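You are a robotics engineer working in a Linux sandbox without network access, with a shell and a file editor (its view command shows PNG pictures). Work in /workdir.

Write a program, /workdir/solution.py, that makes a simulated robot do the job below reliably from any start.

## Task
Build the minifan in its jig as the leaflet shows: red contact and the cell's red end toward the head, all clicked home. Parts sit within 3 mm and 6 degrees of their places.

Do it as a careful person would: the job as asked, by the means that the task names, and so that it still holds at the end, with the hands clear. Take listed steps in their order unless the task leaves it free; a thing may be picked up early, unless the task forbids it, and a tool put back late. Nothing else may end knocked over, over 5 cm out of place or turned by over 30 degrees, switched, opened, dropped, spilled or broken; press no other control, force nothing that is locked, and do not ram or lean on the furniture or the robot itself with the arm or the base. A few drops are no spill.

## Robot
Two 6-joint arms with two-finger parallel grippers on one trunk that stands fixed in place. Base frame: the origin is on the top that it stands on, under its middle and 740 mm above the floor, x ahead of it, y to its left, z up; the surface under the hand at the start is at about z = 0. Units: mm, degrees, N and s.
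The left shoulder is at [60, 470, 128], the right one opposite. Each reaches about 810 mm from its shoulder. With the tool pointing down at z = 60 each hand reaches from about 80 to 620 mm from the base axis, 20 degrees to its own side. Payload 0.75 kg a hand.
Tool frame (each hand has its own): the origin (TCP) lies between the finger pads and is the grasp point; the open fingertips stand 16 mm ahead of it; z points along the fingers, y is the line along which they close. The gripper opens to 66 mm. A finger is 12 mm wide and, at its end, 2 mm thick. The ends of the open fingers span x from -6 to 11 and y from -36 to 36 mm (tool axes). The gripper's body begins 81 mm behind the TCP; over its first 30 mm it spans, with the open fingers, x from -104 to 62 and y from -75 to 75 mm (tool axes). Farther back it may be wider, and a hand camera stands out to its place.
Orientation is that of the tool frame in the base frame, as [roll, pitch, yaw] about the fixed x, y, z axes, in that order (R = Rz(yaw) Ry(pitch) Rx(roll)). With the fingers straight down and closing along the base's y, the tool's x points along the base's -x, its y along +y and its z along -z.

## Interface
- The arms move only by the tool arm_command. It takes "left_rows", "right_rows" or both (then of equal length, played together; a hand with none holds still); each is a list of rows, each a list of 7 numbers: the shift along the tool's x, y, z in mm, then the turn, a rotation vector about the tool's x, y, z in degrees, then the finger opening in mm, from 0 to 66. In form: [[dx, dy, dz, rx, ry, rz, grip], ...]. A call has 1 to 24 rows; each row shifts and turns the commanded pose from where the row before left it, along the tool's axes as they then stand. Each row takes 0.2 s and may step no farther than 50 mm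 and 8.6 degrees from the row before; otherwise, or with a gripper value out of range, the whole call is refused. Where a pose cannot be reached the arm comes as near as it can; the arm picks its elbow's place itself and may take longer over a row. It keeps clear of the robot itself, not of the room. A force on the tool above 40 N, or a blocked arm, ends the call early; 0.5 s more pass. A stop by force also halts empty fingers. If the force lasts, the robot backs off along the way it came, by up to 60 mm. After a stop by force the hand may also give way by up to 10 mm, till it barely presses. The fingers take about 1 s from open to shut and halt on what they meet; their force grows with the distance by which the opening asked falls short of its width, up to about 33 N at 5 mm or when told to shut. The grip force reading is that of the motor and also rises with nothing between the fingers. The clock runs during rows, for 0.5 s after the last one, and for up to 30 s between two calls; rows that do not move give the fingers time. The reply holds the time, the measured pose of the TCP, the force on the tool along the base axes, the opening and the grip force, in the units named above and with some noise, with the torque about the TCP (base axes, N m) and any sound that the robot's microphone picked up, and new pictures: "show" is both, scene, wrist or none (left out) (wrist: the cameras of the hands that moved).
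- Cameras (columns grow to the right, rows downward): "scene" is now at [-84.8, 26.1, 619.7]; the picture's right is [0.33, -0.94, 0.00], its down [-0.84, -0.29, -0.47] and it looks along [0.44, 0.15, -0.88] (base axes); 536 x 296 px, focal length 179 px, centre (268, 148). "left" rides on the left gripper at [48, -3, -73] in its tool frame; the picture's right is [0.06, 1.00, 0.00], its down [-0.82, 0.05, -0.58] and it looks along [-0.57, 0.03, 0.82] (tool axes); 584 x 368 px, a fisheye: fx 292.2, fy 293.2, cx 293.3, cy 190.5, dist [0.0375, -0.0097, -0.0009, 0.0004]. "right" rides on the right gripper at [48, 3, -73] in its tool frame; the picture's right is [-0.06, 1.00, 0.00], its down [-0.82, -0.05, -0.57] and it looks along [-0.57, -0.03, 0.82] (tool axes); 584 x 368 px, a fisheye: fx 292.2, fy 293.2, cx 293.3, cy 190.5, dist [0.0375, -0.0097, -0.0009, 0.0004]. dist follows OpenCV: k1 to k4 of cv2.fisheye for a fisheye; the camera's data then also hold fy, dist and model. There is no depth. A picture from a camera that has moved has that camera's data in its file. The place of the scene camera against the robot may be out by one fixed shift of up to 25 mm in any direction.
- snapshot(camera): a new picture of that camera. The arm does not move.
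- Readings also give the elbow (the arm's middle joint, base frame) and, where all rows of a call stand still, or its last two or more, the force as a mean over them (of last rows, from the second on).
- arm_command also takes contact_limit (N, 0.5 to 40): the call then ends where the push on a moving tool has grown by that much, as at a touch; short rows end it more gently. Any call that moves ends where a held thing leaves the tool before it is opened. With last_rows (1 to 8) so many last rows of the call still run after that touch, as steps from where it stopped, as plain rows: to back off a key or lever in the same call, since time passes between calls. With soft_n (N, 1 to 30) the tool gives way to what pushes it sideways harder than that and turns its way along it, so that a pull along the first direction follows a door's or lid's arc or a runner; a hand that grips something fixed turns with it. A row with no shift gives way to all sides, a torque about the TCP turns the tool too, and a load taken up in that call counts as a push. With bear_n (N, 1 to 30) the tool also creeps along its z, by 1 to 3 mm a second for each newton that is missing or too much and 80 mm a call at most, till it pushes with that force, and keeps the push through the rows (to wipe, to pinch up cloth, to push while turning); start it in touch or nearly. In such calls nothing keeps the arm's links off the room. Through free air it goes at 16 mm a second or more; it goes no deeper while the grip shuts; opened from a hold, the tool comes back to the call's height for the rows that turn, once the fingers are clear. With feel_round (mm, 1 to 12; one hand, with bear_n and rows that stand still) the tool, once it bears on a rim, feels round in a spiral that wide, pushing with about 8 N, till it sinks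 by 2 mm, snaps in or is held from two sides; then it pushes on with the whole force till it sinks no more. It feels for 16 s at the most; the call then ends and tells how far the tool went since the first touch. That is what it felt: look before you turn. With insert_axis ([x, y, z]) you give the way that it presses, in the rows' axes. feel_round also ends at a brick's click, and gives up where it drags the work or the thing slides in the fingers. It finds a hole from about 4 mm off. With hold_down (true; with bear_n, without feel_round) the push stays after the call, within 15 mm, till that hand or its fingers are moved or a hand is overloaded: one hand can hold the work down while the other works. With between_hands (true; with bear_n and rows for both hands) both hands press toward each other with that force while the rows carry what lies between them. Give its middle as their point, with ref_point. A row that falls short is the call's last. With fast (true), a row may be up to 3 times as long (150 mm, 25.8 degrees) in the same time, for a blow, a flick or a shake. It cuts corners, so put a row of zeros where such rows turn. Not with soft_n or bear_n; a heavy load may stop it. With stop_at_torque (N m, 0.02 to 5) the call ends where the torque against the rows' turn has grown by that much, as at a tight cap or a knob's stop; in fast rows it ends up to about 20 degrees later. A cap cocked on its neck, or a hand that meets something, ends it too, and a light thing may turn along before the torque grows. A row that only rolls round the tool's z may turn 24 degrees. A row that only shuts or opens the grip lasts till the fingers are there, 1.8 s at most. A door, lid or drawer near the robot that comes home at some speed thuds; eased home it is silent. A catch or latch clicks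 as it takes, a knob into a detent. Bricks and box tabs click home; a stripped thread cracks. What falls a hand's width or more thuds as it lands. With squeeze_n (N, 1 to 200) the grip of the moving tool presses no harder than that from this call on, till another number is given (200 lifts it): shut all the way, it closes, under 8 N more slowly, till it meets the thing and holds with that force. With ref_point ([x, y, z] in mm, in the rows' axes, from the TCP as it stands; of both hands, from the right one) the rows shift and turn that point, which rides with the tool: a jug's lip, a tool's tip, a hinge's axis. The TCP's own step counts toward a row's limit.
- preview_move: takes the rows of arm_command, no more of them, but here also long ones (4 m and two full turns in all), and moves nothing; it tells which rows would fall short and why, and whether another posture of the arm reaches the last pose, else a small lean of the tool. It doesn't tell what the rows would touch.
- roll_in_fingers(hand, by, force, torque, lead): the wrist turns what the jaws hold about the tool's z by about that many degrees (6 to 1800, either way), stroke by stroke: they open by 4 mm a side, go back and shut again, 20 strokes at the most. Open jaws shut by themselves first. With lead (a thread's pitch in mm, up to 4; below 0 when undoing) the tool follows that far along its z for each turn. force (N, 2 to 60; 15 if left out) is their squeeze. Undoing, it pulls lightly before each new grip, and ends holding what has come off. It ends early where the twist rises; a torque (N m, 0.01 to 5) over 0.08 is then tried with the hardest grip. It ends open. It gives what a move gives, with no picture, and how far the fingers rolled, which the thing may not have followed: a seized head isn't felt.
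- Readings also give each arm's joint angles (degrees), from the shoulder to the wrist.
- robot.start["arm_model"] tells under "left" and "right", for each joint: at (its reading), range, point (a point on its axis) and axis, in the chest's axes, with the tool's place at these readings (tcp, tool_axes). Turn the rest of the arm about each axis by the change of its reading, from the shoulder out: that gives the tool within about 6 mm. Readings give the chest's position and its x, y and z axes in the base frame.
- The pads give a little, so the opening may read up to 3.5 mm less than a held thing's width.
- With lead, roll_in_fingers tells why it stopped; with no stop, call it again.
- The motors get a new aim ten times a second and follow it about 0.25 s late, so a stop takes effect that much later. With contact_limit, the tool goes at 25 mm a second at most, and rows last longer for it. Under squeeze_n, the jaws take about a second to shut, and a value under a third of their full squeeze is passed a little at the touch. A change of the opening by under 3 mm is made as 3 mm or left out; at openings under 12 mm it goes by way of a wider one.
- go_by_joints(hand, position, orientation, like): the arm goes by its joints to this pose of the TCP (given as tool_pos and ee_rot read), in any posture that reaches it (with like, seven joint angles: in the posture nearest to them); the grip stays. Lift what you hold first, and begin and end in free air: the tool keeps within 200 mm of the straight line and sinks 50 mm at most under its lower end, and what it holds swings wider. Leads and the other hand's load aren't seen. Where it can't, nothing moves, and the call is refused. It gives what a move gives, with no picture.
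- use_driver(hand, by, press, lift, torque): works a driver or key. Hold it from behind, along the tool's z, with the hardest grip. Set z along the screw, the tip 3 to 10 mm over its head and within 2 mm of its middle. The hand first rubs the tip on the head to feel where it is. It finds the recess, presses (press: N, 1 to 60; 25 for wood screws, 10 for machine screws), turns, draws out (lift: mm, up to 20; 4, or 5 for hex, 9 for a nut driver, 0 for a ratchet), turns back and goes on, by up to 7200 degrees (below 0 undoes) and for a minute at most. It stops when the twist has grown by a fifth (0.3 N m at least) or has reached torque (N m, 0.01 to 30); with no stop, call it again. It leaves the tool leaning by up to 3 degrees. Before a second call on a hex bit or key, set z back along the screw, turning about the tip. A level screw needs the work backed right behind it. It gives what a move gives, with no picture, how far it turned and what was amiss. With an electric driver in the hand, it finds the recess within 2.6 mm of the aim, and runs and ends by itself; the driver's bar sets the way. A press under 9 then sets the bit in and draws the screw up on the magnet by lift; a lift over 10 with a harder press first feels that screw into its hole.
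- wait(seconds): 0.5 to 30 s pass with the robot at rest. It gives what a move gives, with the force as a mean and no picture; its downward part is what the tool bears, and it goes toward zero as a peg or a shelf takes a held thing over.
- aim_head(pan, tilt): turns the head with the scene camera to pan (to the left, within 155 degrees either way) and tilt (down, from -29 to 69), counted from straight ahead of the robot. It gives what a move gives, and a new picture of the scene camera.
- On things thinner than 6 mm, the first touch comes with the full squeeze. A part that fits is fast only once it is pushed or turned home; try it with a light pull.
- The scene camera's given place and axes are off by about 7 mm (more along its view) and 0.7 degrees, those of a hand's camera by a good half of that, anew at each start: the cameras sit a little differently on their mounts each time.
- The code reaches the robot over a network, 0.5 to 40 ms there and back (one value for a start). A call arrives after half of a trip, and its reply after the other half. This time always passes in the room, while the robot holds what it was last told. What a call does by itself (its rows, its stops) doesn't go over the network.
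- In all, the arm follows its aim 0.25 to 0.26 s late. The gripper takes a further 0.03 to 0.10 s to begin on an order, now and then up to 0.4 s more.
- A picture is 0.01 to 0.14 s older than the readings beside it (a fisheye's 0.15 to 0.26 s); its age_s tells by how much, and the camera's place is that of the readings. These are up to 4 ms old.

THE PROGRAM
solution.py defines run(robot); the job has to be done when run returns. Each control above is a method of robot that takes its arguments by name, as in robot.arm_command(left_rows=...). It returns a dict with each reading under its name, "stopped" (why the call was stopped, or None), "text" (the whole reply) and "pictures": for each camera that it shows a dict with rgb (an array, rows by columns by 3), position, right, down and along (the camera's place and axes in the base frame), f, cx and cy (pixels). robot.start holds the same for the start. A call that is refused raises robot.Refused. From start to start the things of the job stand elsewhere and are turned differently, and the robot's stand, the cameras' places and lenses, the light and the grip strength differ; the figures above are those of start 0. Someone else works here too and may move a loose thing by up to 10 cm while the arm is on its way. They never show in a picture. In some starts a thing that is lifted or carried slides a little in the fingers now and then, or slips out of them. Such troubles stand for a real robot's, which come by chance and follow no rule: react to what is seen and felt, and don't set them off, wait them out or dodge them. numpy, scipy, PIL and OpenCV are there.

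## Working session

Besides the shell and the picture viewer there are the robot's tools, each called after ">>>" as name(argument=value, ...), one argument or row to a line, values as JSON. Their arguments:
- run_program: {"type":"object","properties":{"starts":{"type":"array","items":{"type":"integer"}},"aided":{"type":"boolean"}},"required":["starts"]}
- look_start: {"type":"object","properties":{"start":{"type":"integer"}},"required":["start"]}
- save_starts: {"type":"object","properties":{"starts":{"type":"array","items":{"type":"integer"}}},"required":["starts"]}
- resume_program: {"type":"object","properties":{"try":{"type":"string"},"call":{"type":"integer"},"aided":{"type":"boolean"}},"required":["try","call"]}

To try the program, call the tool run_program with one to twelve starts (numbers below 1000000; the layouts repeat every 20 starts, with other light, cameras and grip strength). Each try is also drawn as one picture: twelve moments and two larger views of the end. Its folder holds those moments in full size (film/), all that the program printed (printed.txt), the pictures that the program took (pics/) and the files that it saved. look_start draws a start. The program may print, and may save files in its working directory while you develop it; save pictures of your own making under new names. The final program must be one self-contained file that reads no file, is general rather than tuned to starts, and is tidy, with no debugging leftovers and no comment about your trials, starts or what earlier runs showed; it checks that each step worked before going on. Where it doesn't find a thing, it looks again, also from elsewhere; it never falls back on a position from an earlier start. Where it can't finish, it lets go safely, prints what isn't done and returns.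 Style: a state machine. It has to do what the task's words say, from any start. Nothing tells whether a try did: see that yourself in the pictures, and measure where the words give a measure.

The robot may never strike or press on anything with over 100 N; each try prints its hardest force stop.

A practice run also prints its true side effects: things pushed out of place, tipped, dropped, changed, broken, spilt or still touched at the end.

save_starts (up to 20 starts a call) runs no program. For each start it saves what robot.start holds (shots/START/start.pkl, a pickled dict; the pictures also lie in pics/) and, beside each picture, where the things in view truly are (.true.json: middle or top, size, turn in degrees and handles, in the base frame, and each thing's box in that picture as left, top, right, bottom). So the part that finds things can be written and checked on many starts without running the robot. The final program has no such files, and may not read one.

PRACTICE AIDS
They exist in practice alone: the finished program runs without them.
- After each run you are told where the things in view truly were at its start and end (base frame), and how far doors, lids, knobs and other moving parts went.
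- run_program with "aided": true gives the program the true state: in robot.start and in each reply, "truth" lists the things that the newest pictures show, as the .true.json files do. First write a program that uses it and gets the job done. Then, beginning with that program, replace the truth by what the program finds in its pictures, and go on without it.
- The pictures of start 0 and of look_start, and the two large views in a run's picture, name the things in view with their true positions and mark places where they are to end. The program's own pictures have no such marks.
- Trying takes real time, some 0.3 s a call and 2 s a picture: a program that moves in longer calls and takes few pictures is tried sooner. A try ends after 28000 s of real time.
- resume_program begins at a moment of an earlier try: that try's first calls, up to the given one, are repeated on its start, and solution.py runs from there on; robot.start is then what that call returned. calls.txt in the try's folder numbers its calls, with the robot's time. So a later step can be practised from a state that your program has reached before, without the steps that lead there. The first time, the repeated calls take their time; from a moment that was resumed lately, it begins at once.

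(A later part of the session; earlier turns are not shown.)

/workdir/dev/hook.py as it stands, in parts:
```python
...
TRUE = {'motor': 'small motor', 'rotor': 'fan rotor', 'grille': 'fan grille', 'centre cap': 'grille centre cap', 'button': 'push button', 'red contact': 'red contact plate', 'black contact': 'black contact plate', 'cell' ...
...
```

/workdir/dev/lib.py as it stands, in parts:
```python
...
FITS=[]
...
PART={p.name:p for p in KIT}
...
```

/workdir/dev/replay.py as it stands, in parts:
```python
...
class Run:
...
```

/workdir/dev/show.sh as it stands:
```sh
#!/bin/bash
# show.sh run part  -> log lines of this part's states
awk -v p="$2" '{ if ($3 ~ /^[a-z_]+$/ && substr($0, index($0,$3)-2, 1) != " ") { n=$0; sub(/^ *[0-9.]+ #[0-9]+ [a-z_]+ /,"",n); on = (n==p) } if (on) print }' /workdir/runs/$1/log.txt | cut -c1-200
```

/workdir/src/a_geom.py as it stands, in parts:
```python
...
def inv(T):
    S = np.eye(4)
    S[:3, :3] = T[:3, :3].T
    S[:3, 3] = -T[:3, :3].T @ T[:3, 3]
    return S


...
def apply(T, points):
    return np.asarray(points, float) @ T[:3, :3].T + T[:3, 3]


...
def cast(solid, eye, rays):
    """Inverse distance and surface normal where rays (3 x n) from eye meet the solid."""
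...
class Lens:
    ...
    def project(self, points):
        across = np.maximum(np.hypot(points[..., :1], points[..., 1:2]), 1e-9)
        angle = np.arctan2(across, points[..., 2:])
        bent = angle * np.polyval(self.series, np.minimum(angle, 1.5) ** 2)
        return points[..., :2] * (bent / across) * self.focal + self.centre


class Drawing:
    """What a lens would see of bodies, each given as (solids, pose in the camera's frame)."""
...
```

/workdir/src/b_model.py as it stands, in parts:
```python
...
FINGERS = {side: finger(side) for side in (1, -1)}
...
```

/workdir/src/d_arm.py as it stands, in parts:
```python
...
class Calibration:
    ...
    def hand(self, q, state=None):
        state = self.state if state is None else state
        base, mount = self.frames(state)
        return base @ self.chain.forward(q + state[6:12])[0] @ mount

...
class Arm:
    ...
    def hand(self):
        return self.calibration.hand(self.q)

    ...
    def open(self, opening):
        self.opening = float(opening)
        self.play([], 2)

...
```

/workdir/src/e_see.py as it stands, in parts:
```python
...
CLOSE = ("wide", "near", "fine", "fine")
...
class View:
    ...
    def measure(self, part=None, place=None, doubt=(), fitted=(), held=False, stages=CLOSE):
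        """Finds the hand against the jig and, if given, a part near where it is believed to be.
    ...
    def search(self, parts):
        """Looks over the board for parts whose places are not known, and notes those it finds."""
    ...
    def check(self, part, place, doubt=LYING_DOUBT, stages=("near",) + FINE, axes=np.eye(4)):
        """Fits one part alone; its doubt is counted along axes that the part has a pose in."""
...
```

```bash
cd /workdir; python3 - <<'EOF'
import re,glob,numpy as np
np.set_printoptions(linewidth=200,suppress=True,precision=1)
# held part: estimate vs truth
for f in sorted(glob.glob('runs/01[34]_*/log.txt')):
    st=''
    for l in open(f):
        m=re.match(r'\s*[\d.]+ #\d+ ([a-z_]+) (.*)',l)
        if m: st=m.group(1)
        m=re.search(r'#(\d+).*\] ([a-z ]+) ([\d.]+)/(\d+) d .* at \[([^\]]*)\] TRUE \[([^\]]*)\] z(-?\d+) yaw(-?\d+) tilt(\d+)',l)
        if m and st=='align' and m.group(2)!='black contact':
            at=np.array(m.group(5).split(),float); tr=np.array(m.group(6).split()+[m.group(7)],float)
            d=tr-at[:3]
            if abs(d[:2]).max()>1.6 or abs(d[2]-0.6)>1.5 or int(m.group(9))>2 or float(m.group(3))<0.5: print(f[5:17],m.group(1),m.group(2),m.group(3),d,'tilt',m.group(9),at[3:])
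EOF
grep -h "slid?" runs/014_*/log.txt | wc -l
```

```text
013_start1/l 112 rotor 0.88 [ 0.5 -1.8 -1. ] tilt 0 [ 0.1 -0.1 -0.3]
013_start1/l 114 rotor 0.89 [ 0.1 -1.  -1. ] tilt 0 [-0.   0.1  0. ]
013_start13/ 118 rotor 0.89 [ 0.4 -2.2 -1.7] tilt 0 [ 0.4 -0.1  0.3]
013_start13/ 120 rotor 0.91 [ 0.5 -2.  -1.8] tilt 1 [0.4 0.3 0.3]
013_start4/l 103 rotor 0.83 [-0.6 -2.1 -1.3] tilt 0 [-0.1 -0.2 -0.1]
013_start4/l 105 rotor 0.83 [-0.9 -2.4 -0.9] tilt 0 [-0.1  0.1 -0.1]
013_start9/l 116 rotor 0.90 [-0.1 -2.  -1.1] tilt 0 [ 0.1  0.1 -0.1]
013_start9/l 126 rotor 0.92 [-0.5 -2.2 -1. ] tilt 0 [ 0.  -0.  -0.1]
013_start9/l 166 grille 0.75 [-0.4 -0.1 -1.1] tilt 1 [ 0.4 -0.5 -0.1]
014_start1/l 101 rotor 0.90 [-0.  -1.8 -1.4] tilt 1 [ 0.5  0.3 -0.2]
014_start1/l 219 circuit board 0.45 [-0.4  0.5  0.7] tilt 0 [ 0.2  0.4 -0.3]
014_start1/l 221 circuit board 0.31 [-0.2  0.4  0.6] tilt 0 [ 0.1  0.4 -0.1]
014_start1/l 236 circuit board 0.47 [-0.4  0.6  1. ] tilt 0 [-0.1  0.1 -0.2]
014_start1/l 305 switch cover 1.00 [-1.1  0.8 -0.9] tilt 0 [ 0.1 -0.4 -0.1]
014_start13/ 128 rotor 0.88 [ 0.2 -1.6 -1.5] tilt 0 [ 0.  -0.1  0.2]
014_start13/ 133 rotor 0.90 [ 0.2 -1.6 -1.6] tilt 0 [-0.2  0.1  0.2]
014_start13/ 263 circuit board 0.37 [ 0.3  0.  -0.1] tilt 1 [ 0.2  0.1 -0.1]
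014_start13/ 305 button 0.94 [0.8 0.8 2.2] tilt 1 [ 0.3  0.1 -0.2]
014_start13/ 352 switch cover 0.99 [-0.7  0.8 -0.9] tilt 1 [-0.3 -0.7 -0.3]
014_start3/l 107 rotor 0.77 [-0.4 -2.8 -0.2] tilt 0 [-0.  -0.2  0.1]
014_start3/l 110 rotor 0.64 [-0.7 -2.3 -0.9] tilt 1 [ 0.2  0.3 -0.3]
014_start3/l 249 circuit board 0.46 [-0.7  0.1  0.8] tilt 1 [-0.   0.2  0.2]
014_start3/l 319 switch cover 0.95 [-1.2  0.8 -1.5] tilt 1 [ 1.  -0.8 -0.2]
014_start3/l 322 switch cover 1.00 [-1.   0.2 -1.1] tilt 0 [ 0.2 -0.1  0. ]
014_start3/l 591 battery lid 1.00 [-1.8  0.4 -3.4] tilt 5 [-0.  -1.8 -0.3]
014_start3/l 595 battery lid 1.00 [-1.1  0.2 -2.2] tilt 3 [-0.2 -1.2  0.1]
014_start4/l 58 motor clamp 0.47 [-0.3  0.4 -0.3] tilt 0 [ 0.4 -0.   0.3]
014_start4/l 114 rotor 0.86 [ 0.3 -2.2 -0.7] tilt 0 [-0.1  0.2  0. ]
014_start4/l 238 circuit board 0.45 [ 0.3 -0.   1.1] tilt 0 [-0.  -0.2 -0.1]
014_start6/l 115 rotor 0.95 [ 0.5 -2.  -0.9] tilt 0 [0.2 0.  0.4]
014_start6/l 119 rotor 0.98 [ 0.  -1.5 -1.1] tilt 0 [0.2 0.3 0.3]
014_start6/l 246 circuit board 0.35 [0.5 0.4 0.3] tilt 0 [-0.1 -0.2  0.2]
014_start9/l 112 rotor 0.90 [-0.  -1.8 -1.2] tilt 0 [ 0.4 -0.  -0.1]
014_start9/l 118 rotor 0.92 [-0.  -2.2 -0.9] tilt 0 [0.2 0.3 0.1]
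014_start9/l 258 circuit board 0.36 [0.7 0.2 0.7] tilt 0 [-0.   0.1 -0.2]
216
```

```bash
cd /workdir; for p in "cell" "strap eye" "battery lid"; do for r in 3; do grep -n "" /dev/null; awk -v p="$p" '{ if ($3 ~ /^[a-z_]+$/ && substr($0, index($0,$3)-2, 1) != " ") { n=$0; sub(/^ *[0-9.]+ #[0-9]+ [a-z_]+ /,"",n); on = (n==p) } if (on) print }' runs/014_start$r/log.txt | grep -v -E "move|settle|search" | sed -E 's/dhand \[[^]]*\]//; s/ +/ /g' | cut -c1-170; done; done
```

```text
 534.7 #462 find_part cell
 534.7 #462 choose_grasp cell
 534.7 #462 approach cell
 539.9 #465 see jig 0.94/469 cell 1.00/173 d [ 0.02 -0.1 -0.01 -0. -0. -0.01] at [ -2.24 -305.42 -0.01 -0. -0. -0.03] TRUE [ -2 -305] z0 yaw0 tilt0
 539.9 #465 pick cell
 543.8 #468 see jig 0.86/195 cell 1.00/256 d [-0.13 0.23 -0.03 -0. -0.01 0.14] at [ -2.36 -305.19 -0.06 0. -0.02 0.18] TRUE [ -2 -305] z0 yaw0 tilt0
 545.6 #470 see jig 0.91/230 cell 1.00/301 d [-0.35 0.14 -0.06 -0. -0.02 -0.15] at [ -2.7 -305.05 -0.12 0. -0.03 0.03] TRUE [ -2 -305] z0 yaw0 tilt0
 550.4 #475 carry cell
 554.8 #478 align cell
 555.5 #479 see jig 0.80/665 cell 0.73/175 d [-0.07 0.11 0.2 -0. 0.04 0.03] at [-123.09 -1.47 30.35 -0.65 0.03 -0.17] TRUE [-124 -2] z31 yaw0 tilt0
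 555.5 #479 slid? 0.75/186 [ 0.17 -0.06 -0.87 -0.01 0.75 0.06]
 558.7 #483 see jig 0.83/727 cell 0.73/185 d [ 0.01 -0.07 0.15 0.01 -0.05 -0.13] at [-124.07 0.59 26.41 -0.2 0.12 -0.23] TRUE [-125 0] z27 yaw0 tilt1
 558.7 #483 slid? 0.74/195 [ 0.26 0. -0.77 0.01 1.66 0.17]
 559.8 #484 lower cell
 560.5 #485 bear 3.0 0 off [ 0.27 0.18 16.64 -0.35 -0.08 -0.02] F [1.1 4.4 1.3]
 561.3 #486 bear 3.0 0 off [ 0.25 0.03 14.51 -0.44 -0.08 -0.06] F [0.2 3.3 1.5]
 562.0 #487 bear 3.0 0 off [-0.07 0.37 12.61 -0.34 -0.09 0.07] F [0.5 3.1 0.7]
 562.7 #488 bear 3.0 0 off [ 0.21 0.39 11.62 -0.24 -0.09 0.09] F [1.5 3.8 1.7]
 563.4 #489 bear 3.0 0 off [ 0.22 0.58 11.51 -0.24 -0.09 -0. ] F [1.6 2.8 1.4]
 564.2 #490 bear 3.0 2 off [-0.51 -1.11 5.41 -0.59 0.12 -0.05] F [ 0.8 2.7 -0.1]
 565.0 #491 bear 3.0 0 off [-0.18 0.01 4.55 -0.21 0.01 -0.03] F [ 0.4 -0.8 -0.2]
 565.8 #492 bear 3.0 0 off [-0.61 -0.4 3.64 -0.21 0.01 -0.03] F [1.1 2.9 1.1]
 566.5 #493 bear 2.6 0 off [-0.3 -0.34 2.42 -0.3 0.01 -0.06] F [-2.3 -6.1 -1. ]
 566.5 #493 press cell
 567.2 #494 bear 0.5 3 off [-0.74 -0.34 -0.99 -0.19 0.02 -0.04] F [0.9 3.8 1.8]
 567.9 #495 bear 0.5 6 off [-0.41 -0.12 -1.07 -0.1 -0.08 -0.11] F [0.6 1.9 8.2]
 568.6 #496 bear 0.5 9 off [-0.42 0.01 -1.06 -0.01 -0.09 -0.08] F [-2.6 -5.9 6.9]
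 569.5 #497 bear 0.5 12 off [-0.4 -0.04 -1.03 0.18 -0.18 -0.12] F [-0.9 -1.8 9.2]
 570.2 #498 bear 0.5 15 off [-0.4 -0.14 -1.03 0.18 -0.18 -0.12] F [ 1.1 6.4 15.7]
 570.9 #499 bear 0.5 18 off [-0.39 -0.17 -1.04 0.09 -0.18 -0.15] F [ 1.1 3.5 17.1]
 571.6 #500 bear 0.5 21 off [-0.4 -0.16 -0.94 0.09 -0.19 -0.05] F [-0.5 -3.6 17.4]
 572.4 #501 bear 0.5 24 off [-0.4 -0.14 -0.93 0.18 -0.18 -0.12] F [-0.8 -2. 20. ]
 573.1 #502 release cell
 576.1 #504 verify cell
 576.9 #505 see jig 0.79/1065 cell 0.62/145 d [-0.5 -0.62 0.43 0.41 -1.48 0.12] at [-124.83 -0.56 3.03 0.41 -1.48 0.12] TRUE [-126 0] z3 yaw0 tilt0
 576.9 #505 find_part strap eye
 576.9 #505 choose_grasp strap eye
 576.9 #505 approach strap eye
 581.6 #508 see jig 0.86/438 strap eye 0.84/103 d [-0.71 0.39 0.01 -0. 0. 0.98] at [-136.99 -294.74 0.01 -0. 0. -0.31] TRUE [-137 -295] z0 yaw0 tilt0
 581.6 #508 pick strap eye
 585.1 #510 see jig 0.84/319 strap eye 0.76/140 d [-0.53 -0.05 -0.02 -0. -0.02 0.16] at [-137.46 -294.94 -0.01 -0. -0.01 -0.02] TRUE [-137 -295] z0 yaw0 tilt0
 586.7 #512 see jig 0.86/301 strap eye 0.78/170 d [-0.18 0.07 -0.04 -0. -0.03 0.02] at [-137.63 -294.87 -0.06 -0. -0.04 -0. ] TRUE [-137 -295] z0 yaw0 tilt0
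 590.0 #515 carry strap eye
 594.5 #518 align strap eye
 595.2 #519 see jig 0.80/717 strap eye 0.98/179 d [ 0.21 0.06 -0.11 0. -0.08 0.14] at [-179. 0.38 24.93 -0.25 0.15 0.37] TRUE [-180 0] z25 yaw0 tilt0
 595.2 #519 slid? 1.00/178 [-0.48 -0.11 1.48 0.04 -0.98 -0.04]
 597.0 #521 see jig 0.84/746 strap eye 0.90/166 d [-0.04 0.03 -0.09 -0.02 -0.08 0.11] at [-178.88 -0.96 17.26 -0.53 0.07 -0.08] TRUE [-180 -1] z17 yaw0 tilt0
 597.0 #521 slid? 0.96/170 [-0.64 -0.09 1.28 0. -0.86 0. ]
 604.5 #531 lower strap eye
 605.2 #532 bear 3.0 0 off [ 0.1 -0.54 9.03 -0.3 0.15 -0.13] F [-0.6 -2.1 1.1]
 606.0 #533 bear 3.0 0 off [ 0.1 -0.54 8.52 -0.3 0.15 -0.23] F [-1.7 -4.6 0.3]
 606.7 #534 bear 3.0 0 off [ 0.11 -0.34 8.52 -0.3 0.15 -0.23] F [-1.7 -4. 0.9]
 607.4 #535 bear 3.0 2 off [ 0.17 -0.44 4.63 -0.19 0.15 -0.11] F [0.4 2.7 0.4]
 608.1 #536 bear 3.0 0 off [-0.24 -0.24 3.83 -0.19 0.15 -0.02] F [-1.4 -6. 0.4]
 608.8 #537 bear 2.8 0 off [-0.14 -0.58 3.11 -0.28 0.15 -0.05] F [-1.5 -7. -0.2]
 609.5 #538 bear 2.1 0 off [-0.14 -0.48 2.91 -0.28 0.15 -0.05] F [-2.5 -5.3 0. ]
 610.3 #539 bear 1.9 2 off [-0.05 0.42 2.24 0. 0.14 0.04] F [0.1 1.8 2.5]
 610.3 #539 press strap eye
 611.0 #540 bear 0.5 3 off [-0.02 0.07 1.02 -0.1 0.05 -0.09] F [-0.4 3.9 4.8]
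 611.7 #541 bear 0.5 6 off [ 0.1 0.06 0.21 -0.1 -0.05 -0.09] F [0.9 2.4 3.5]
 612.4 #542 bear 0.5 9 off [ 0.5 0.29 -0.28 -0. -0.05 0.04] F [1.3 4.7 9.9]
 613.1 #543 bear 0.5 12 off [ 0.5 0.29 -0.28 -0. -0.05 0.04] F [ 2.2 7.1 11.9]
 613.9 #544 bear 0.5 15 off [ 0.5 0.19 -0.28 -0. -0.05 0.04] F [ 1.7 2.5 14.9]
 614.6 #545 bear 0.5 18 off [ 0.5 0.19 -0.28 -0. -0.05 0.04] F [-0.2 0. 16. ]
 615.3 #546 bear 0.5 21 off [ 0.5 0.19 -0.28 -0. -0.05 0.04] F [ 1.6 2.9 19.4]
 616.0 #547 bear 0.5 24 off [ 0.48 0.08 -0.25 0.28 -0.06 0.03] F [ 2.9 9. 21.6]
 616.7 #548 release strap eye
 619.4 #550 verify strap eye
 620.1 #551 see jig 0.82/765 strap eye 0.84/147 d [ 0.06 0.21 -0.1 -0.07 -3.34 -0.14] at [-179.07 0.22 1.93 -0.07 -3.34 -0.14] TRUE [-181 0] z2 yaw0 tilt1
 620.1 #551 find_part battery lid
 620.1 #551 choose_grasp battery lid
 620.1 #551 approach battery lid
 624.9 #554 see jig 0.86/964 battery lid 1.00/255 d [-0.55 -0.1 0.09 0.01 -0. -0.03] at [ -0.08 -212.6 0.1 0.01 -0.01 -0.13] TRUE [ 0 -212] z0 yaw0 tilt0
 624.9 #554 pick battery lid
 627.9 #556 see jig 0.89/386 battery lid 1.00/370 d [-0.08 0.01 0.03 -0. -0.02 0.06] at [ -0.15 -212.59 0.12 0.01 -0.02 -0.06] TRUE [ 0 -212] z0 yaw0 tilt0
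 629.8 #558 see jig 0.98/285 battery lid 1.00/357 d [-0.18 0.01 0.02 0. -0.02 0. ] at [ -0.32 -212.58 0.14 0.01 -0.05 -0.06] TRUE [ 0 -212] z0 yaw0 tilt0
 632.7 #561 carry battery lid
 636.7 #564 align battery lid
 637.4 #565 see jig 0.85/317 battery lid 1.00/360 d [-0.19 0.05 -0.51 -0.06 -0.34 0.01] at [-132.21 0.99 34.2 -0.15 -0.31 0. ] TRUE [-133 1] z34 yaw0 tilt0
 637.4 #565 slid? 1.00/359 [-1.05 -0.07 0.53 0.04 1.14 -0. ]
 639.2 #567 see jig 0.85/345 battery lid 1.00/361 d [-0.23 0.01 -0.19 -0.01 -0.26 0.02] at [-131.18 -0.53 24.68 -0.31 -0.28 -0.18] TRUE [-131 -1] z25 yaw0 tilt0
 639.2 #567 slid? 1.00/360 [-0.59 -0.02 0.1 0.03 0.75 0.01]
 647.1 #577 lower battery lid
 647.9 #578 bear 3.0 0 off [ 0.37 0.47 13.23 -0. -0.37 0.12] F [-0.3 -0.3 1.6]
 648.6 #579 bear 3.0 0 off [ 0.37 0.69 13.24 0.09 -0.37 0.06] F [-1. -0.9 3.5]
 649.3 #580 bear 3.0 2 off [ 0.55 0.94 10.85 0.27 -0.37 0.13] F [0.5 3. 5.2]
 650.0 #581 bear 3.0 0 off [ 0.55 1.04 10.85 0.27 -0.37 0.13] F [-2.2 -6.7 3.3]
 650.8 #582 bear 3.0 2 off [ 0.34 1.37 9.96 0.45 -0.36 -0.09] F [-0.2 2.5 5.7]
 651.5 #583 bear 3.0 0 off [ 0.34 1.28 9.66 0.45 -0.36 0.01] F [0.9 7.3 6.7]
 652.2 #584 bear 3.0 2 off [ 0.24 0.82 9.74 0.27 -0.36 0.03] F [-2.3 -6.7 3.5]
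 652.9 #585 bear 3.0 4 off [ 0.24 0.59 9.54 0.18 -0.36 0.09] F [-1.6 -7.5 5.5]
 653.6 #586 bear 3.0 6 off [ 0.21 0.59 9.43 0.18 -0.26 0.09] F [-1.5 -2.8 8.3]
 654.3 #587 bear 3.0 8 off [ 0.24 0.68 9.39 -0.09 -0.26 -0.12] F [-3.2 -8.4 10.2]
 654.3 #587 STOPPED the battery lid does not go in
 654.3 #587 recover battery lid
 655.5 #588 carry battery lid
 657.1 #590 align battery lid
 657.8 #591 see jig 0.84/316 battery lid 1.00/350 d [ 1.82 0.09 -0.17 -0.02 -1.67 -0.14] at [-129.16 0.64 34.39 -0.02 -1.8 -0.3 ] TRUE [-131 1] z31 yaw0 tilt5
 657.8 #591 slid? 1.00/352 [ 0.36 -0.01 0.15 -0.15 6.08 0.26]
 661.0 #595 see jig 0.84/321 battery lid 1.00/352 d [-0.24 -0.05 0.16 -0.02 -1.29 -0. ] at [-130.95 -0.19 27.16 -0.19 -1.25 0.09] TRUE [-132 0] z25 yaw0 tilt3
 661.0 #595 slid? 1.00/352 [-1.19 0.09 -0.79 -0.11 4.41 0.11]
 662.9 #597 lower battery lid
 663.6 #598 bear 3.0 0 off [ 0.15 0.35 16.51 0.25 0.33 0.02] F [-0.8 -5. -0.8]
 664.4 #599 bear 3.0 0 off [ 0.22 -0.53 11.64 -0.11 0.45 -0.03] F [-2.5 -7.2 -0.4]
 665.1 #600 bear 3.0 0 off [0.55 0.68 9.49 0.17 0.35 0.16] F [0.6 1.4 2.3]
 665.8 #601 bear 3.0 0 off [0.34 0.22 7.07 0.08 0.35 0.12] F [0.9 1.6 0.8]
 666.5 #602 bear 3.0 0 off [ 0.44 0.37 4.55 -0. 0.36 0.18] F [-1.3 -2.2 0.1]
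 667.2 #603 bear 3.0 0 off [0.65 0.75 1.74 0. 0.36 0.17] F [-1.2 -1.7 2. ]
 667.2 #603 press battery lid
 668.0 #604 bear 0.5 3 off [ 0.73 0.18 0.06 -0. 0.08 -0.04] F [0.7 5.7 8.4]
 668.7 #605 bear 0.5 6 off [ 0.73 0.28 -0.04 -0. 0.08 -0.04] F [ 2.5 5.9 10.9]
 669.4 #606 !! None {'heard': 'snap'}
 669.4 #606 bear 0.5 9 off [ 0.69 0.63 -1.18 -0.18 0.28 -0. ] F [-1.6 -6.1 9.9]
 670.1 #607 release battery lid
 673.2 #609 verify battery lid
 673.9 #610 see jig 0.77/376 battery lid 0.99/310 d [-0.75 0.28 0.52 -0.5 -0.75 -0.02] at [-131.12 0.19 4.92 -0.5 -0.75 -0.02] TRUE [-131 0] z4 yaw0 tilt0
```

```bash
cd /workdir/dev; cat > t13.py <<'EOF'
# replay all measure() calls of runs with / without grazing transparency
from replay import *
import sys,collections
GRAZE=[0]
def add(self, lens, solid, T, index, up):
    outline = apply(T, solid.outline)
    outline = outline[outline[:, 2] > 0]
    if not len(outline): return
    pixels = lens.project(outline)
    x0, y0 = np.maximum(pixels.min(0) - 2, 0).astype(int)
    x1, y1 = np.minimum(pixels.max(0) + 4, (lens.width, lens.height)).astype(int)
    if x1 <= x0 or y1 <= y0: return
    area = np.s_[y0:y1, x0:x1]
    rays = T[:3, :3].T.astype(np.float32) @ lens.rays[:, y0:y1, x0:x1].reshape(3, -1)
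    near, face = cast(solid, inv(T)[:3, 3], rays)
    if GRAZE[0] and solid in GLOSSY:
        c=np.abs((solid.normals[np.maximum(face,0)]*rays.T).sum(1))
        near=np.where((face>=0)&(c<GRAZE[0]),0,near)
    near, face = near.reshape(y1 - y0, -1), face.reshape(y1 - y0, -1)
    shown = near > self.near[area]
    facing = np.maximum(solid.normals @ T[:3, :3].T @ up, 0)
    light = np.r_[facing, np.zeros(len(solid.bores) + 1)].astype(np.float32)[face]
    if solid.radius and abs(T[:3, 2] @ up) < 0.7:
        spots = inv(T)[:2, 3:] + rays[:2] / np.maximum(near.ravel(), 1e-6)
        rounded = np.clip((up @ T[:3, :2]) @ spots / solid.radius, 0, 1).reshape(near.shape)
        light = np.where(face == -1, rounded, light)
    np.copyto(self.near[area], near, where=shown)
    np.copyto(self.body[area], index, where=shown)
    np.copyto(self.paint[area], solid.paint, where=shown)
    np.copyto(self.light[area], light, where=shown, casting="unsafe")
Drawing.add=add
GLOSSY=PART['red contact'].solids+PART['black contact'].solids
SLID_DOUBT=(3, 0.5, 3, 0.5, 6, 1)
for run in ['014_start9','014_start4','014_start6','014_start13','014_start1','014_start3']:
    R=Run(run); seen=collections.Counter()
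    for v in R.views:
        if v['part'] and 'contact' in v['part'] and v['held']:
            seen[v['part']]+=1
            if seen[v['part']]>1: continue
            for g in (0,0.25):
                GRAZE[0]=g
                view,_=R.view(v); part=PART[v['part']]
                s=view.measure(part,v['place'],v['doubt'],[PART[n] for n in v['fitted']],True,v['stages']); x=FITS[-1].x[9:]
                s2=view.check(part,view.arm.hand@v['place'],SLID_DOUBT,CLOSE,v['place'])
                print(run,v['call'],v['part'][:5],g,'%.2f/%d'%(s.share,s.points),x,'slid %.2f/%d'%(s2.share,s2.points),FITS[-1].x)
EOF
export OMP_NUM_THREADS=1 OPENBLAS_NUM_THREADS=1; python3 t13.py
```

```text
014_start9 433 red c 0 0.99/92 [ 0.4   0.02 -0.02  0.01  0.08  0.16] slid 1.00/80 [ 0.06 -0.12  0.56  0.04 -1.68 -0.31]
014_start9 433 red c 0.25 1.00/77 [ 0.57 -0.01 -0.01  0.01  0.04  0.16] slid 1.00/81 [ 0.89 -0.01 -0.71  0.03 -1.24 -0.26]
014_start9 473 black 0 0.30/36 [-0.09 -0.01  0.    0.01 -0.    0.09] slid 0.95/72 [ 0.   -0.1  -0.92  0.03 -4.77 -0.4 ]
014_start9 473 black 0.25 0.95/76 [-0.    0.1   0.01 -0.    0.02  0.09] slid 0.91/71 [-0.04 -0.04 -1.16  0.03 -5.82 -0.33]
014_start4 367 red c 0 0.80/99 [-0.02 -0.05  0.01  0.05 -0.24  0.4 ] slid 0.76/90 [-0.79 -0.02  1.43  0.15  2.09 -0.97]
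014_start4 367 red c 0.25 0.82/69 [-0.22 -0.04 -0.    0.03 -0.    0.37] slid 0.82/66 [-1.4   0.05  1.68  0.14 -2.25 -1.03]
014_start4 410 black 0 0.25/31 [-0.16 -0.01  0.01  0.01 -0.01  0.1 ] slid 0.86/69 [ -1.56  -0.11   0.29   0.07 -10.83  -0.72]
014_start4 410 black 0.25 0.82/77 [-0.11 -0.01  0.01  0.02  0.02  0.22] slid 0.75/70 [-0.19  0.03 -1.12  0.08 -6.82 -0.67]
014_start6 352 red c 0 0.80/86 [ 0.2  -0.12 -0.02  0.02 -0.04  0.09] slid 0.92/65 [-0.67  0.03  1.65  0.03 -0.63 -0.29]
014_start6 352 red c 0.25 0.95/71 [ 0.12 -0.03 -0.02  0.01  0.01  0.05] slid 0.95/69 [-0.59  0.02  1.56  0.04 -0.16 -0.29]
014_start6 399 black 0 0.24/26 [-0.17 -0.01  0.01  0.01 -0.01  0.13] slid 0.88/61 [-0.3   0.03  0.02  0.05 -2.45 -0.46]
014_start6 399 black 0.25 0.84/61 [-0.11 -0.04  0.01  0.02  0.01  0.18] slid 0.83/62 [-0.41  0.08 -0.59  0.06 -5.13 -0.46]
014_start13 435 red c 0 0.98/109 [ 0.11 -0.06 -0.    0.01 -0.04  0.23] slid 0.94/109 [-0.32 -0.07  0.92  0.06  0.18 -0.48]
014_start13 435 red c 0.25 0.99/86 [ 0.14 -0.08 -0.    0.01  0.01  0.19] slid 0.98/82 [ 0.42  0.05 -0.53  0.06 -0.18 -0.44]
014_start13 493 black 0 0.26/30 [-0.42  0.01  0.02  0.01 -0.03  0.09] slid 0.85/63 [-1.59  0.09  0.38  0.03 -7.87 -0.23]
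014_start13 493 black 0.25 0.84/67 [-0.33 -0.02  0.02  0.01 -0.    0.18] slid 0.82/66 [-0.45  0.06 -0.94  0.05 -4.82 -0.45]
014_start1 373 red c 0 0.92/100 [ 0.71 -0.03 -0.02 -0.01 -0.03 -0.04] slid 0.87/68 [ 0.53 -0.02  0.61 -0.02 -0.25  0.11]
014_start1 373 red c 0.25 0.86/66 [ 0.69 -0.03 -0.02 -0.    0.04 -0.08] slid 0.86/66 [ 0.56 -0.02  0.43 -0.04 -0.58  0.29]
014_start1 425 black 0 0.53/56 [-0.43 -0.    0.01  0.    0.05  0.05] slid 0.90/66 [-0.35  0.06 -0.33  0.03 -2.38 -0.22]
014_start1 425 black 0.25 0.86/62 [-0.29  0.02  0.01  0.   -0.    0.08] slid 0.89/63 [-0.43 -0.07 -0.37  0.03 -2.67 -0.28]
014_start3 393 red c 0 0.80/92 [ 0.12 -0.07 -0.   -0.   -0.15 -0.11] slid 0.85/66 [-0.98 -0.08  1.51  0.01 -1.13 -0.12]
014_start3 393 red c 0.25 0.86/70 [ 0.   -0.07 -0.01  0.01  0.01  0.02] slid 0.87/67 [-0.95 -0.03  1.35 -0.   -1.75  0.01]
014_start3 436 black 0 0.60/74 [-0.95 -0.01 -0.    0.    0.12  0.03] slid 0.90/77 [-1.35  0.07 -0.02 -0.01 -4.79 -0.04]
014_start3 436 black 0.25 0.85/77 [-0.74  0.    0.01  0.   -0.02  0.03] slid 0.84/75 [-1.04  0.09 -0.19  0.03 -2.87 -0.15]
```

```bash
cd /workdir/dev; sed -n '1,/^Drawing.add=add/p' t13.py > t14.py; cat >> t14.py <<'EOF'
class All:
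    def __contains__(s,x): return not any(x in f for f in FINGERS.values())
GLOSSY=All()
res=collections.defaultdict(list)
for run in sys.argv[1:]:
    R=Run(run)
    for v in R.views:
        if v['part'] and v['held']:
            out=[]
            for g in (0,0.22):
                GRAZE[0]=g
                view,_=R.view(v); part=PART[v['part']]
                s=view.measure(part,v['place'],v['doubt'],[PART[n] for n in v['fitted']],True,v['stages'])
                out.append(np.r_[s.jig,s.share,(view.arm.hand@s.place)[:3,3]])
            res[v['part']].append(np.r_[out[0][:2],out[1][:2],out[1][2:]-out[0][2:]])
for k,a in res.items(): print(k.ljust(14),len(a),np.mean(a,0),np.abs(np.array(a)[:,4:]).max(0))
EOF
export OMP_NUM_THREADS=1 OPENBLAS_NUM_THREADS=1; python3 t14.py 014_start1 014_start3
```

```text
motor          4 [ 0.8   0.71  0.8   0.71 -0.09  0.08  0.09] [0.16 0.18 0.11]
motor clamp    4 [ 0.81  0.73  0.81  0.74 -0.11  0.06  0.09] [0.17 0.16 0.13]
rotor          4 [ 0.79  0.8   0.79  0.8  -0.09  0.03  0.07] [0.13 0.12 0.1 ]
grille         4 [ 0.76  0.74  0.73  0.74 -0.04  0.01 -0.02] [0.09 0.07 0.04]
centre cap     4 [ 0.77  1.    0.77  1.   -0.03  0.02  0.03] [0.05 0.06 0.04]
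circuit board  6 [0.71 0.47 0.7  0.49 0.01 0.03 0.01] [0.03 0.06 0.02]
button         4 [0.73 0.78 0.73 0.75 0.03 0.01 0.02] [0.06 0.03 0.04]
switch cover   8 [ 0.74  0.85  0.73  0.83  0.01 -0.    0.02] [0.17 0.04 0.11]
red contact    4 [ 0.72  0.85  0.7   0.92 -0.02 -0.01 -0.02] [0.16 0.05 0.04]
black contact  12 [ 0.88  0.9   0.87  0.96  0.18  0.02 -0.09] [0.32 0.12 0.24]
cell           4 [ 0.82  0.7   0.79  0.73 -0.05  0.01  0.  ] [0.11 0.03 0.05]
strap eye      4 [0.81 0.96 0.78 0.96 0.06 0.03 0.03] [0.11 0.08 0.04]
battery lid    6 [ 0.85  1.    0.84  1.   -0.    0.   -0.  ] [0.01 0.02 0.02]
```

```bash
cd /workdir; dev/show.sh 014_start9 grille | grep -E "search|STOP" ; dev/show.sh 014_start3 rotor | grep -E "search|STOP";  dev/show.sh 013_start4 "centre cap" | grep -E "search|STOP"; grep -h "STOP" runs/01[123]_*/log.txt; ls runs/014_start9 | grep -v "^v0"; cat runs/014_start9/printed.txt; python3 - <<'EOF'
import pickle
log,views,start=pickle.load(open('/workdir/runs/014_start9/log.pkl','rb'))
print(log[143][2]['text'][:1500]); print([ (k,v) for k,v in log[143][2].items() if k not in('text','truth')][-6:]); print(log[143][2]['truth'][:3]); print(start.keys())
EOF
```

```text
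 168.2 #142    search {'grille': ([6.5, 290.7], 0)}
 171.5 #144 STOPPED the grille is not between the fingers
 178.3 #148    search {'grille': ([-27.8, 253.3], -2), 'centre cap': ([-111.0, 285.6], 0), 'circuit board': ([-171.2, 120.6], 0), 'button': ([-175.9, 200.9], 0)}
 187.7 #150    search {'grille': ([-28.2, 253.9], -2)}
  99.0 #85    search {'rotor': ([16.6, 155.6], 0)}
 101.8 #87 STOPPED the rotor is not between the fingers
 109.7 #91    search {'rotor': ([-42.6, 188.3], 1), 'centre cap': ([-111.3, 285.3], 0), 'circuit board': ([-171.4, 120.3], 0), 'button': ([-176.0, 200.6], 0)}
 120.8 #93    search {'rotor': ([-42.4, 188.6], 1)}
 199.6 #168    search {'centre cap': ([-111.0, 285.1], 0)}
 202.3 #170 STOPPED the centre cap is not between the fingers
 209.8 #174    search {'centre cap': ([-96.0, 187.7], 0), 'button': ([-175.4, 201.0], 0)}
 218.2 #176    search {'centre cap': ([-95.4, 187.4], 0)}
 177.9 #156 STOPPED out of reach
 273.8 #281 STOPPED the circuit board is not in the hand
 445.4 #455 STOPPED the black contact is not in the hand
 491.1 #505 STOPPED the cell is not in the hand
 498.8 #510 STOPPED the strap eye is not where it was
 296.8 #290 STOPPED the circuit board is not where it was
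 424.2 #417 STOPPED out of reach
    say('STOPPED', reason); state = self.set_back(reason)
 202.3 #170 STOPPED the centre cap is not between the fingers
calls.txt
film
film.png
log.pkl
log.txt
pics
printed.txt
solution.py
Setback: the grille is not between the fingers.
Setback: the fingers missed the red contact.
Setback: the fingers missed the red contact.
Setback: the black contact does not go in.
Setback: the black contact does not go in.
Setback: the black contact does not go in.
Setback: the black contact does not go in.
Setback: the black contact does not go in.
Setback: the black contact does not go in.
Setback: the black contact does not go in.
Setback: the black contact does not go in.
Setback: the black contact does not go in.
Not fitted: black contact, cell, strap eye, battery lid.
t: 171.5
left_tool_pos: [452.4, 371.0, 83.1]
left_ee_rot: [178.7, -15.1, -87.7]
left_force: [0.7, -0.1, 1.2]
left_mean force: [0.8, -0.16, 1.84]
left_moment: [0.05, 0.11, -0.06]
left_finger_gap: 40.0
left_gripper_force: 0.1
left_joint angles: [6.8, 13.4, 0.0, 102.4, 16.9, 64.1, 91.4]
left_elbow: [186.0, 455.0, 406.0]
right_tool_pos: [254.3, -379.0, 280.7]
right_ee_rot: [179.4, -0.2, -179.8]
right_force: [0.4, 0.3, 0.2]
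right_mean force: [-0.09, -0.26, -0.17]
right_moment: [0.0, 0.02, 0.01]
right_finger_gap: 66.0
right_gripper_force: 0.1
right_joint angles: [24.5, -26.4, 0.0, 105.4, 0.7, 101.0, 24.4]
right_elbow: [-13.0, -502.9, 423.0]
left joints allow a turn about the tool's z of: [260.0, -80.0]
chest position: [0.1, -0.1, 128.0]
chest axes: [[1.0, 0.0, 0.0], [0.0, 1.0, 0.0], [0.0, 0.0, 1.0]]
head pan, tilt: [12.2, 47.7]
[('right_joint angles', [24.5, -26.4, 0.0, 105.4, 0.7, 101.0, 24.4]), ('right_elbow', [-13.0, -502.9, 423.0]), ("left joints allow a turn about the tool's z of", [260.0, -80.0]), ('chest position', [0.1, -0.1, 128.0]), ('chest axes', [[1.0, 0.0, 0.0], [0.0, 1.0, 0.0], [0.0, 0.0, 1.0]]), ('head pan, tilt', [12.2, 47.7])]
[{'name': 'small motor', 'centre': [446.0, 75.0, 36.0], 'size': [24.0, 24.0, 25.0], 'yaw': -92.0, 'tilt': 0, 'foot_top_z': [24.0, 49.0]}, {'name': 'circuit board', 'centre': [275.0, 195.0, 29.0], 'size': [28.0, 24.0, 15.0], 'yaw': -90.0, 'tilt': 0, 'foot_top_z': [21.0, 36.0]}, {'name': 'red contact plate', 'centre': [330.0, -50.0, 30.0], 'size': [26.0, 4.0, 17.0], 'yaw': -90.0, 'tilt': 0, 'foot_top_z': [21.0, 38.0]}]
dict_keys(['stopped', 'text', 't', 'left_tool_pos', 'left_ee_rot', 'left_force', 'left_moment', 'left_finger_gap', 'left_gripper_force', 'left_joint angles', 'left_elbow', 'right_tool_pos', 'right_ee_rot', 'right_force', 'right_moment', 'right_finger_gap', 'right_gripper_force', 'right_joint angles', 'right_elbow', 'chest position', 'chest axes', 'head pan, tilt', 'truth', 'arm_model'])
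```

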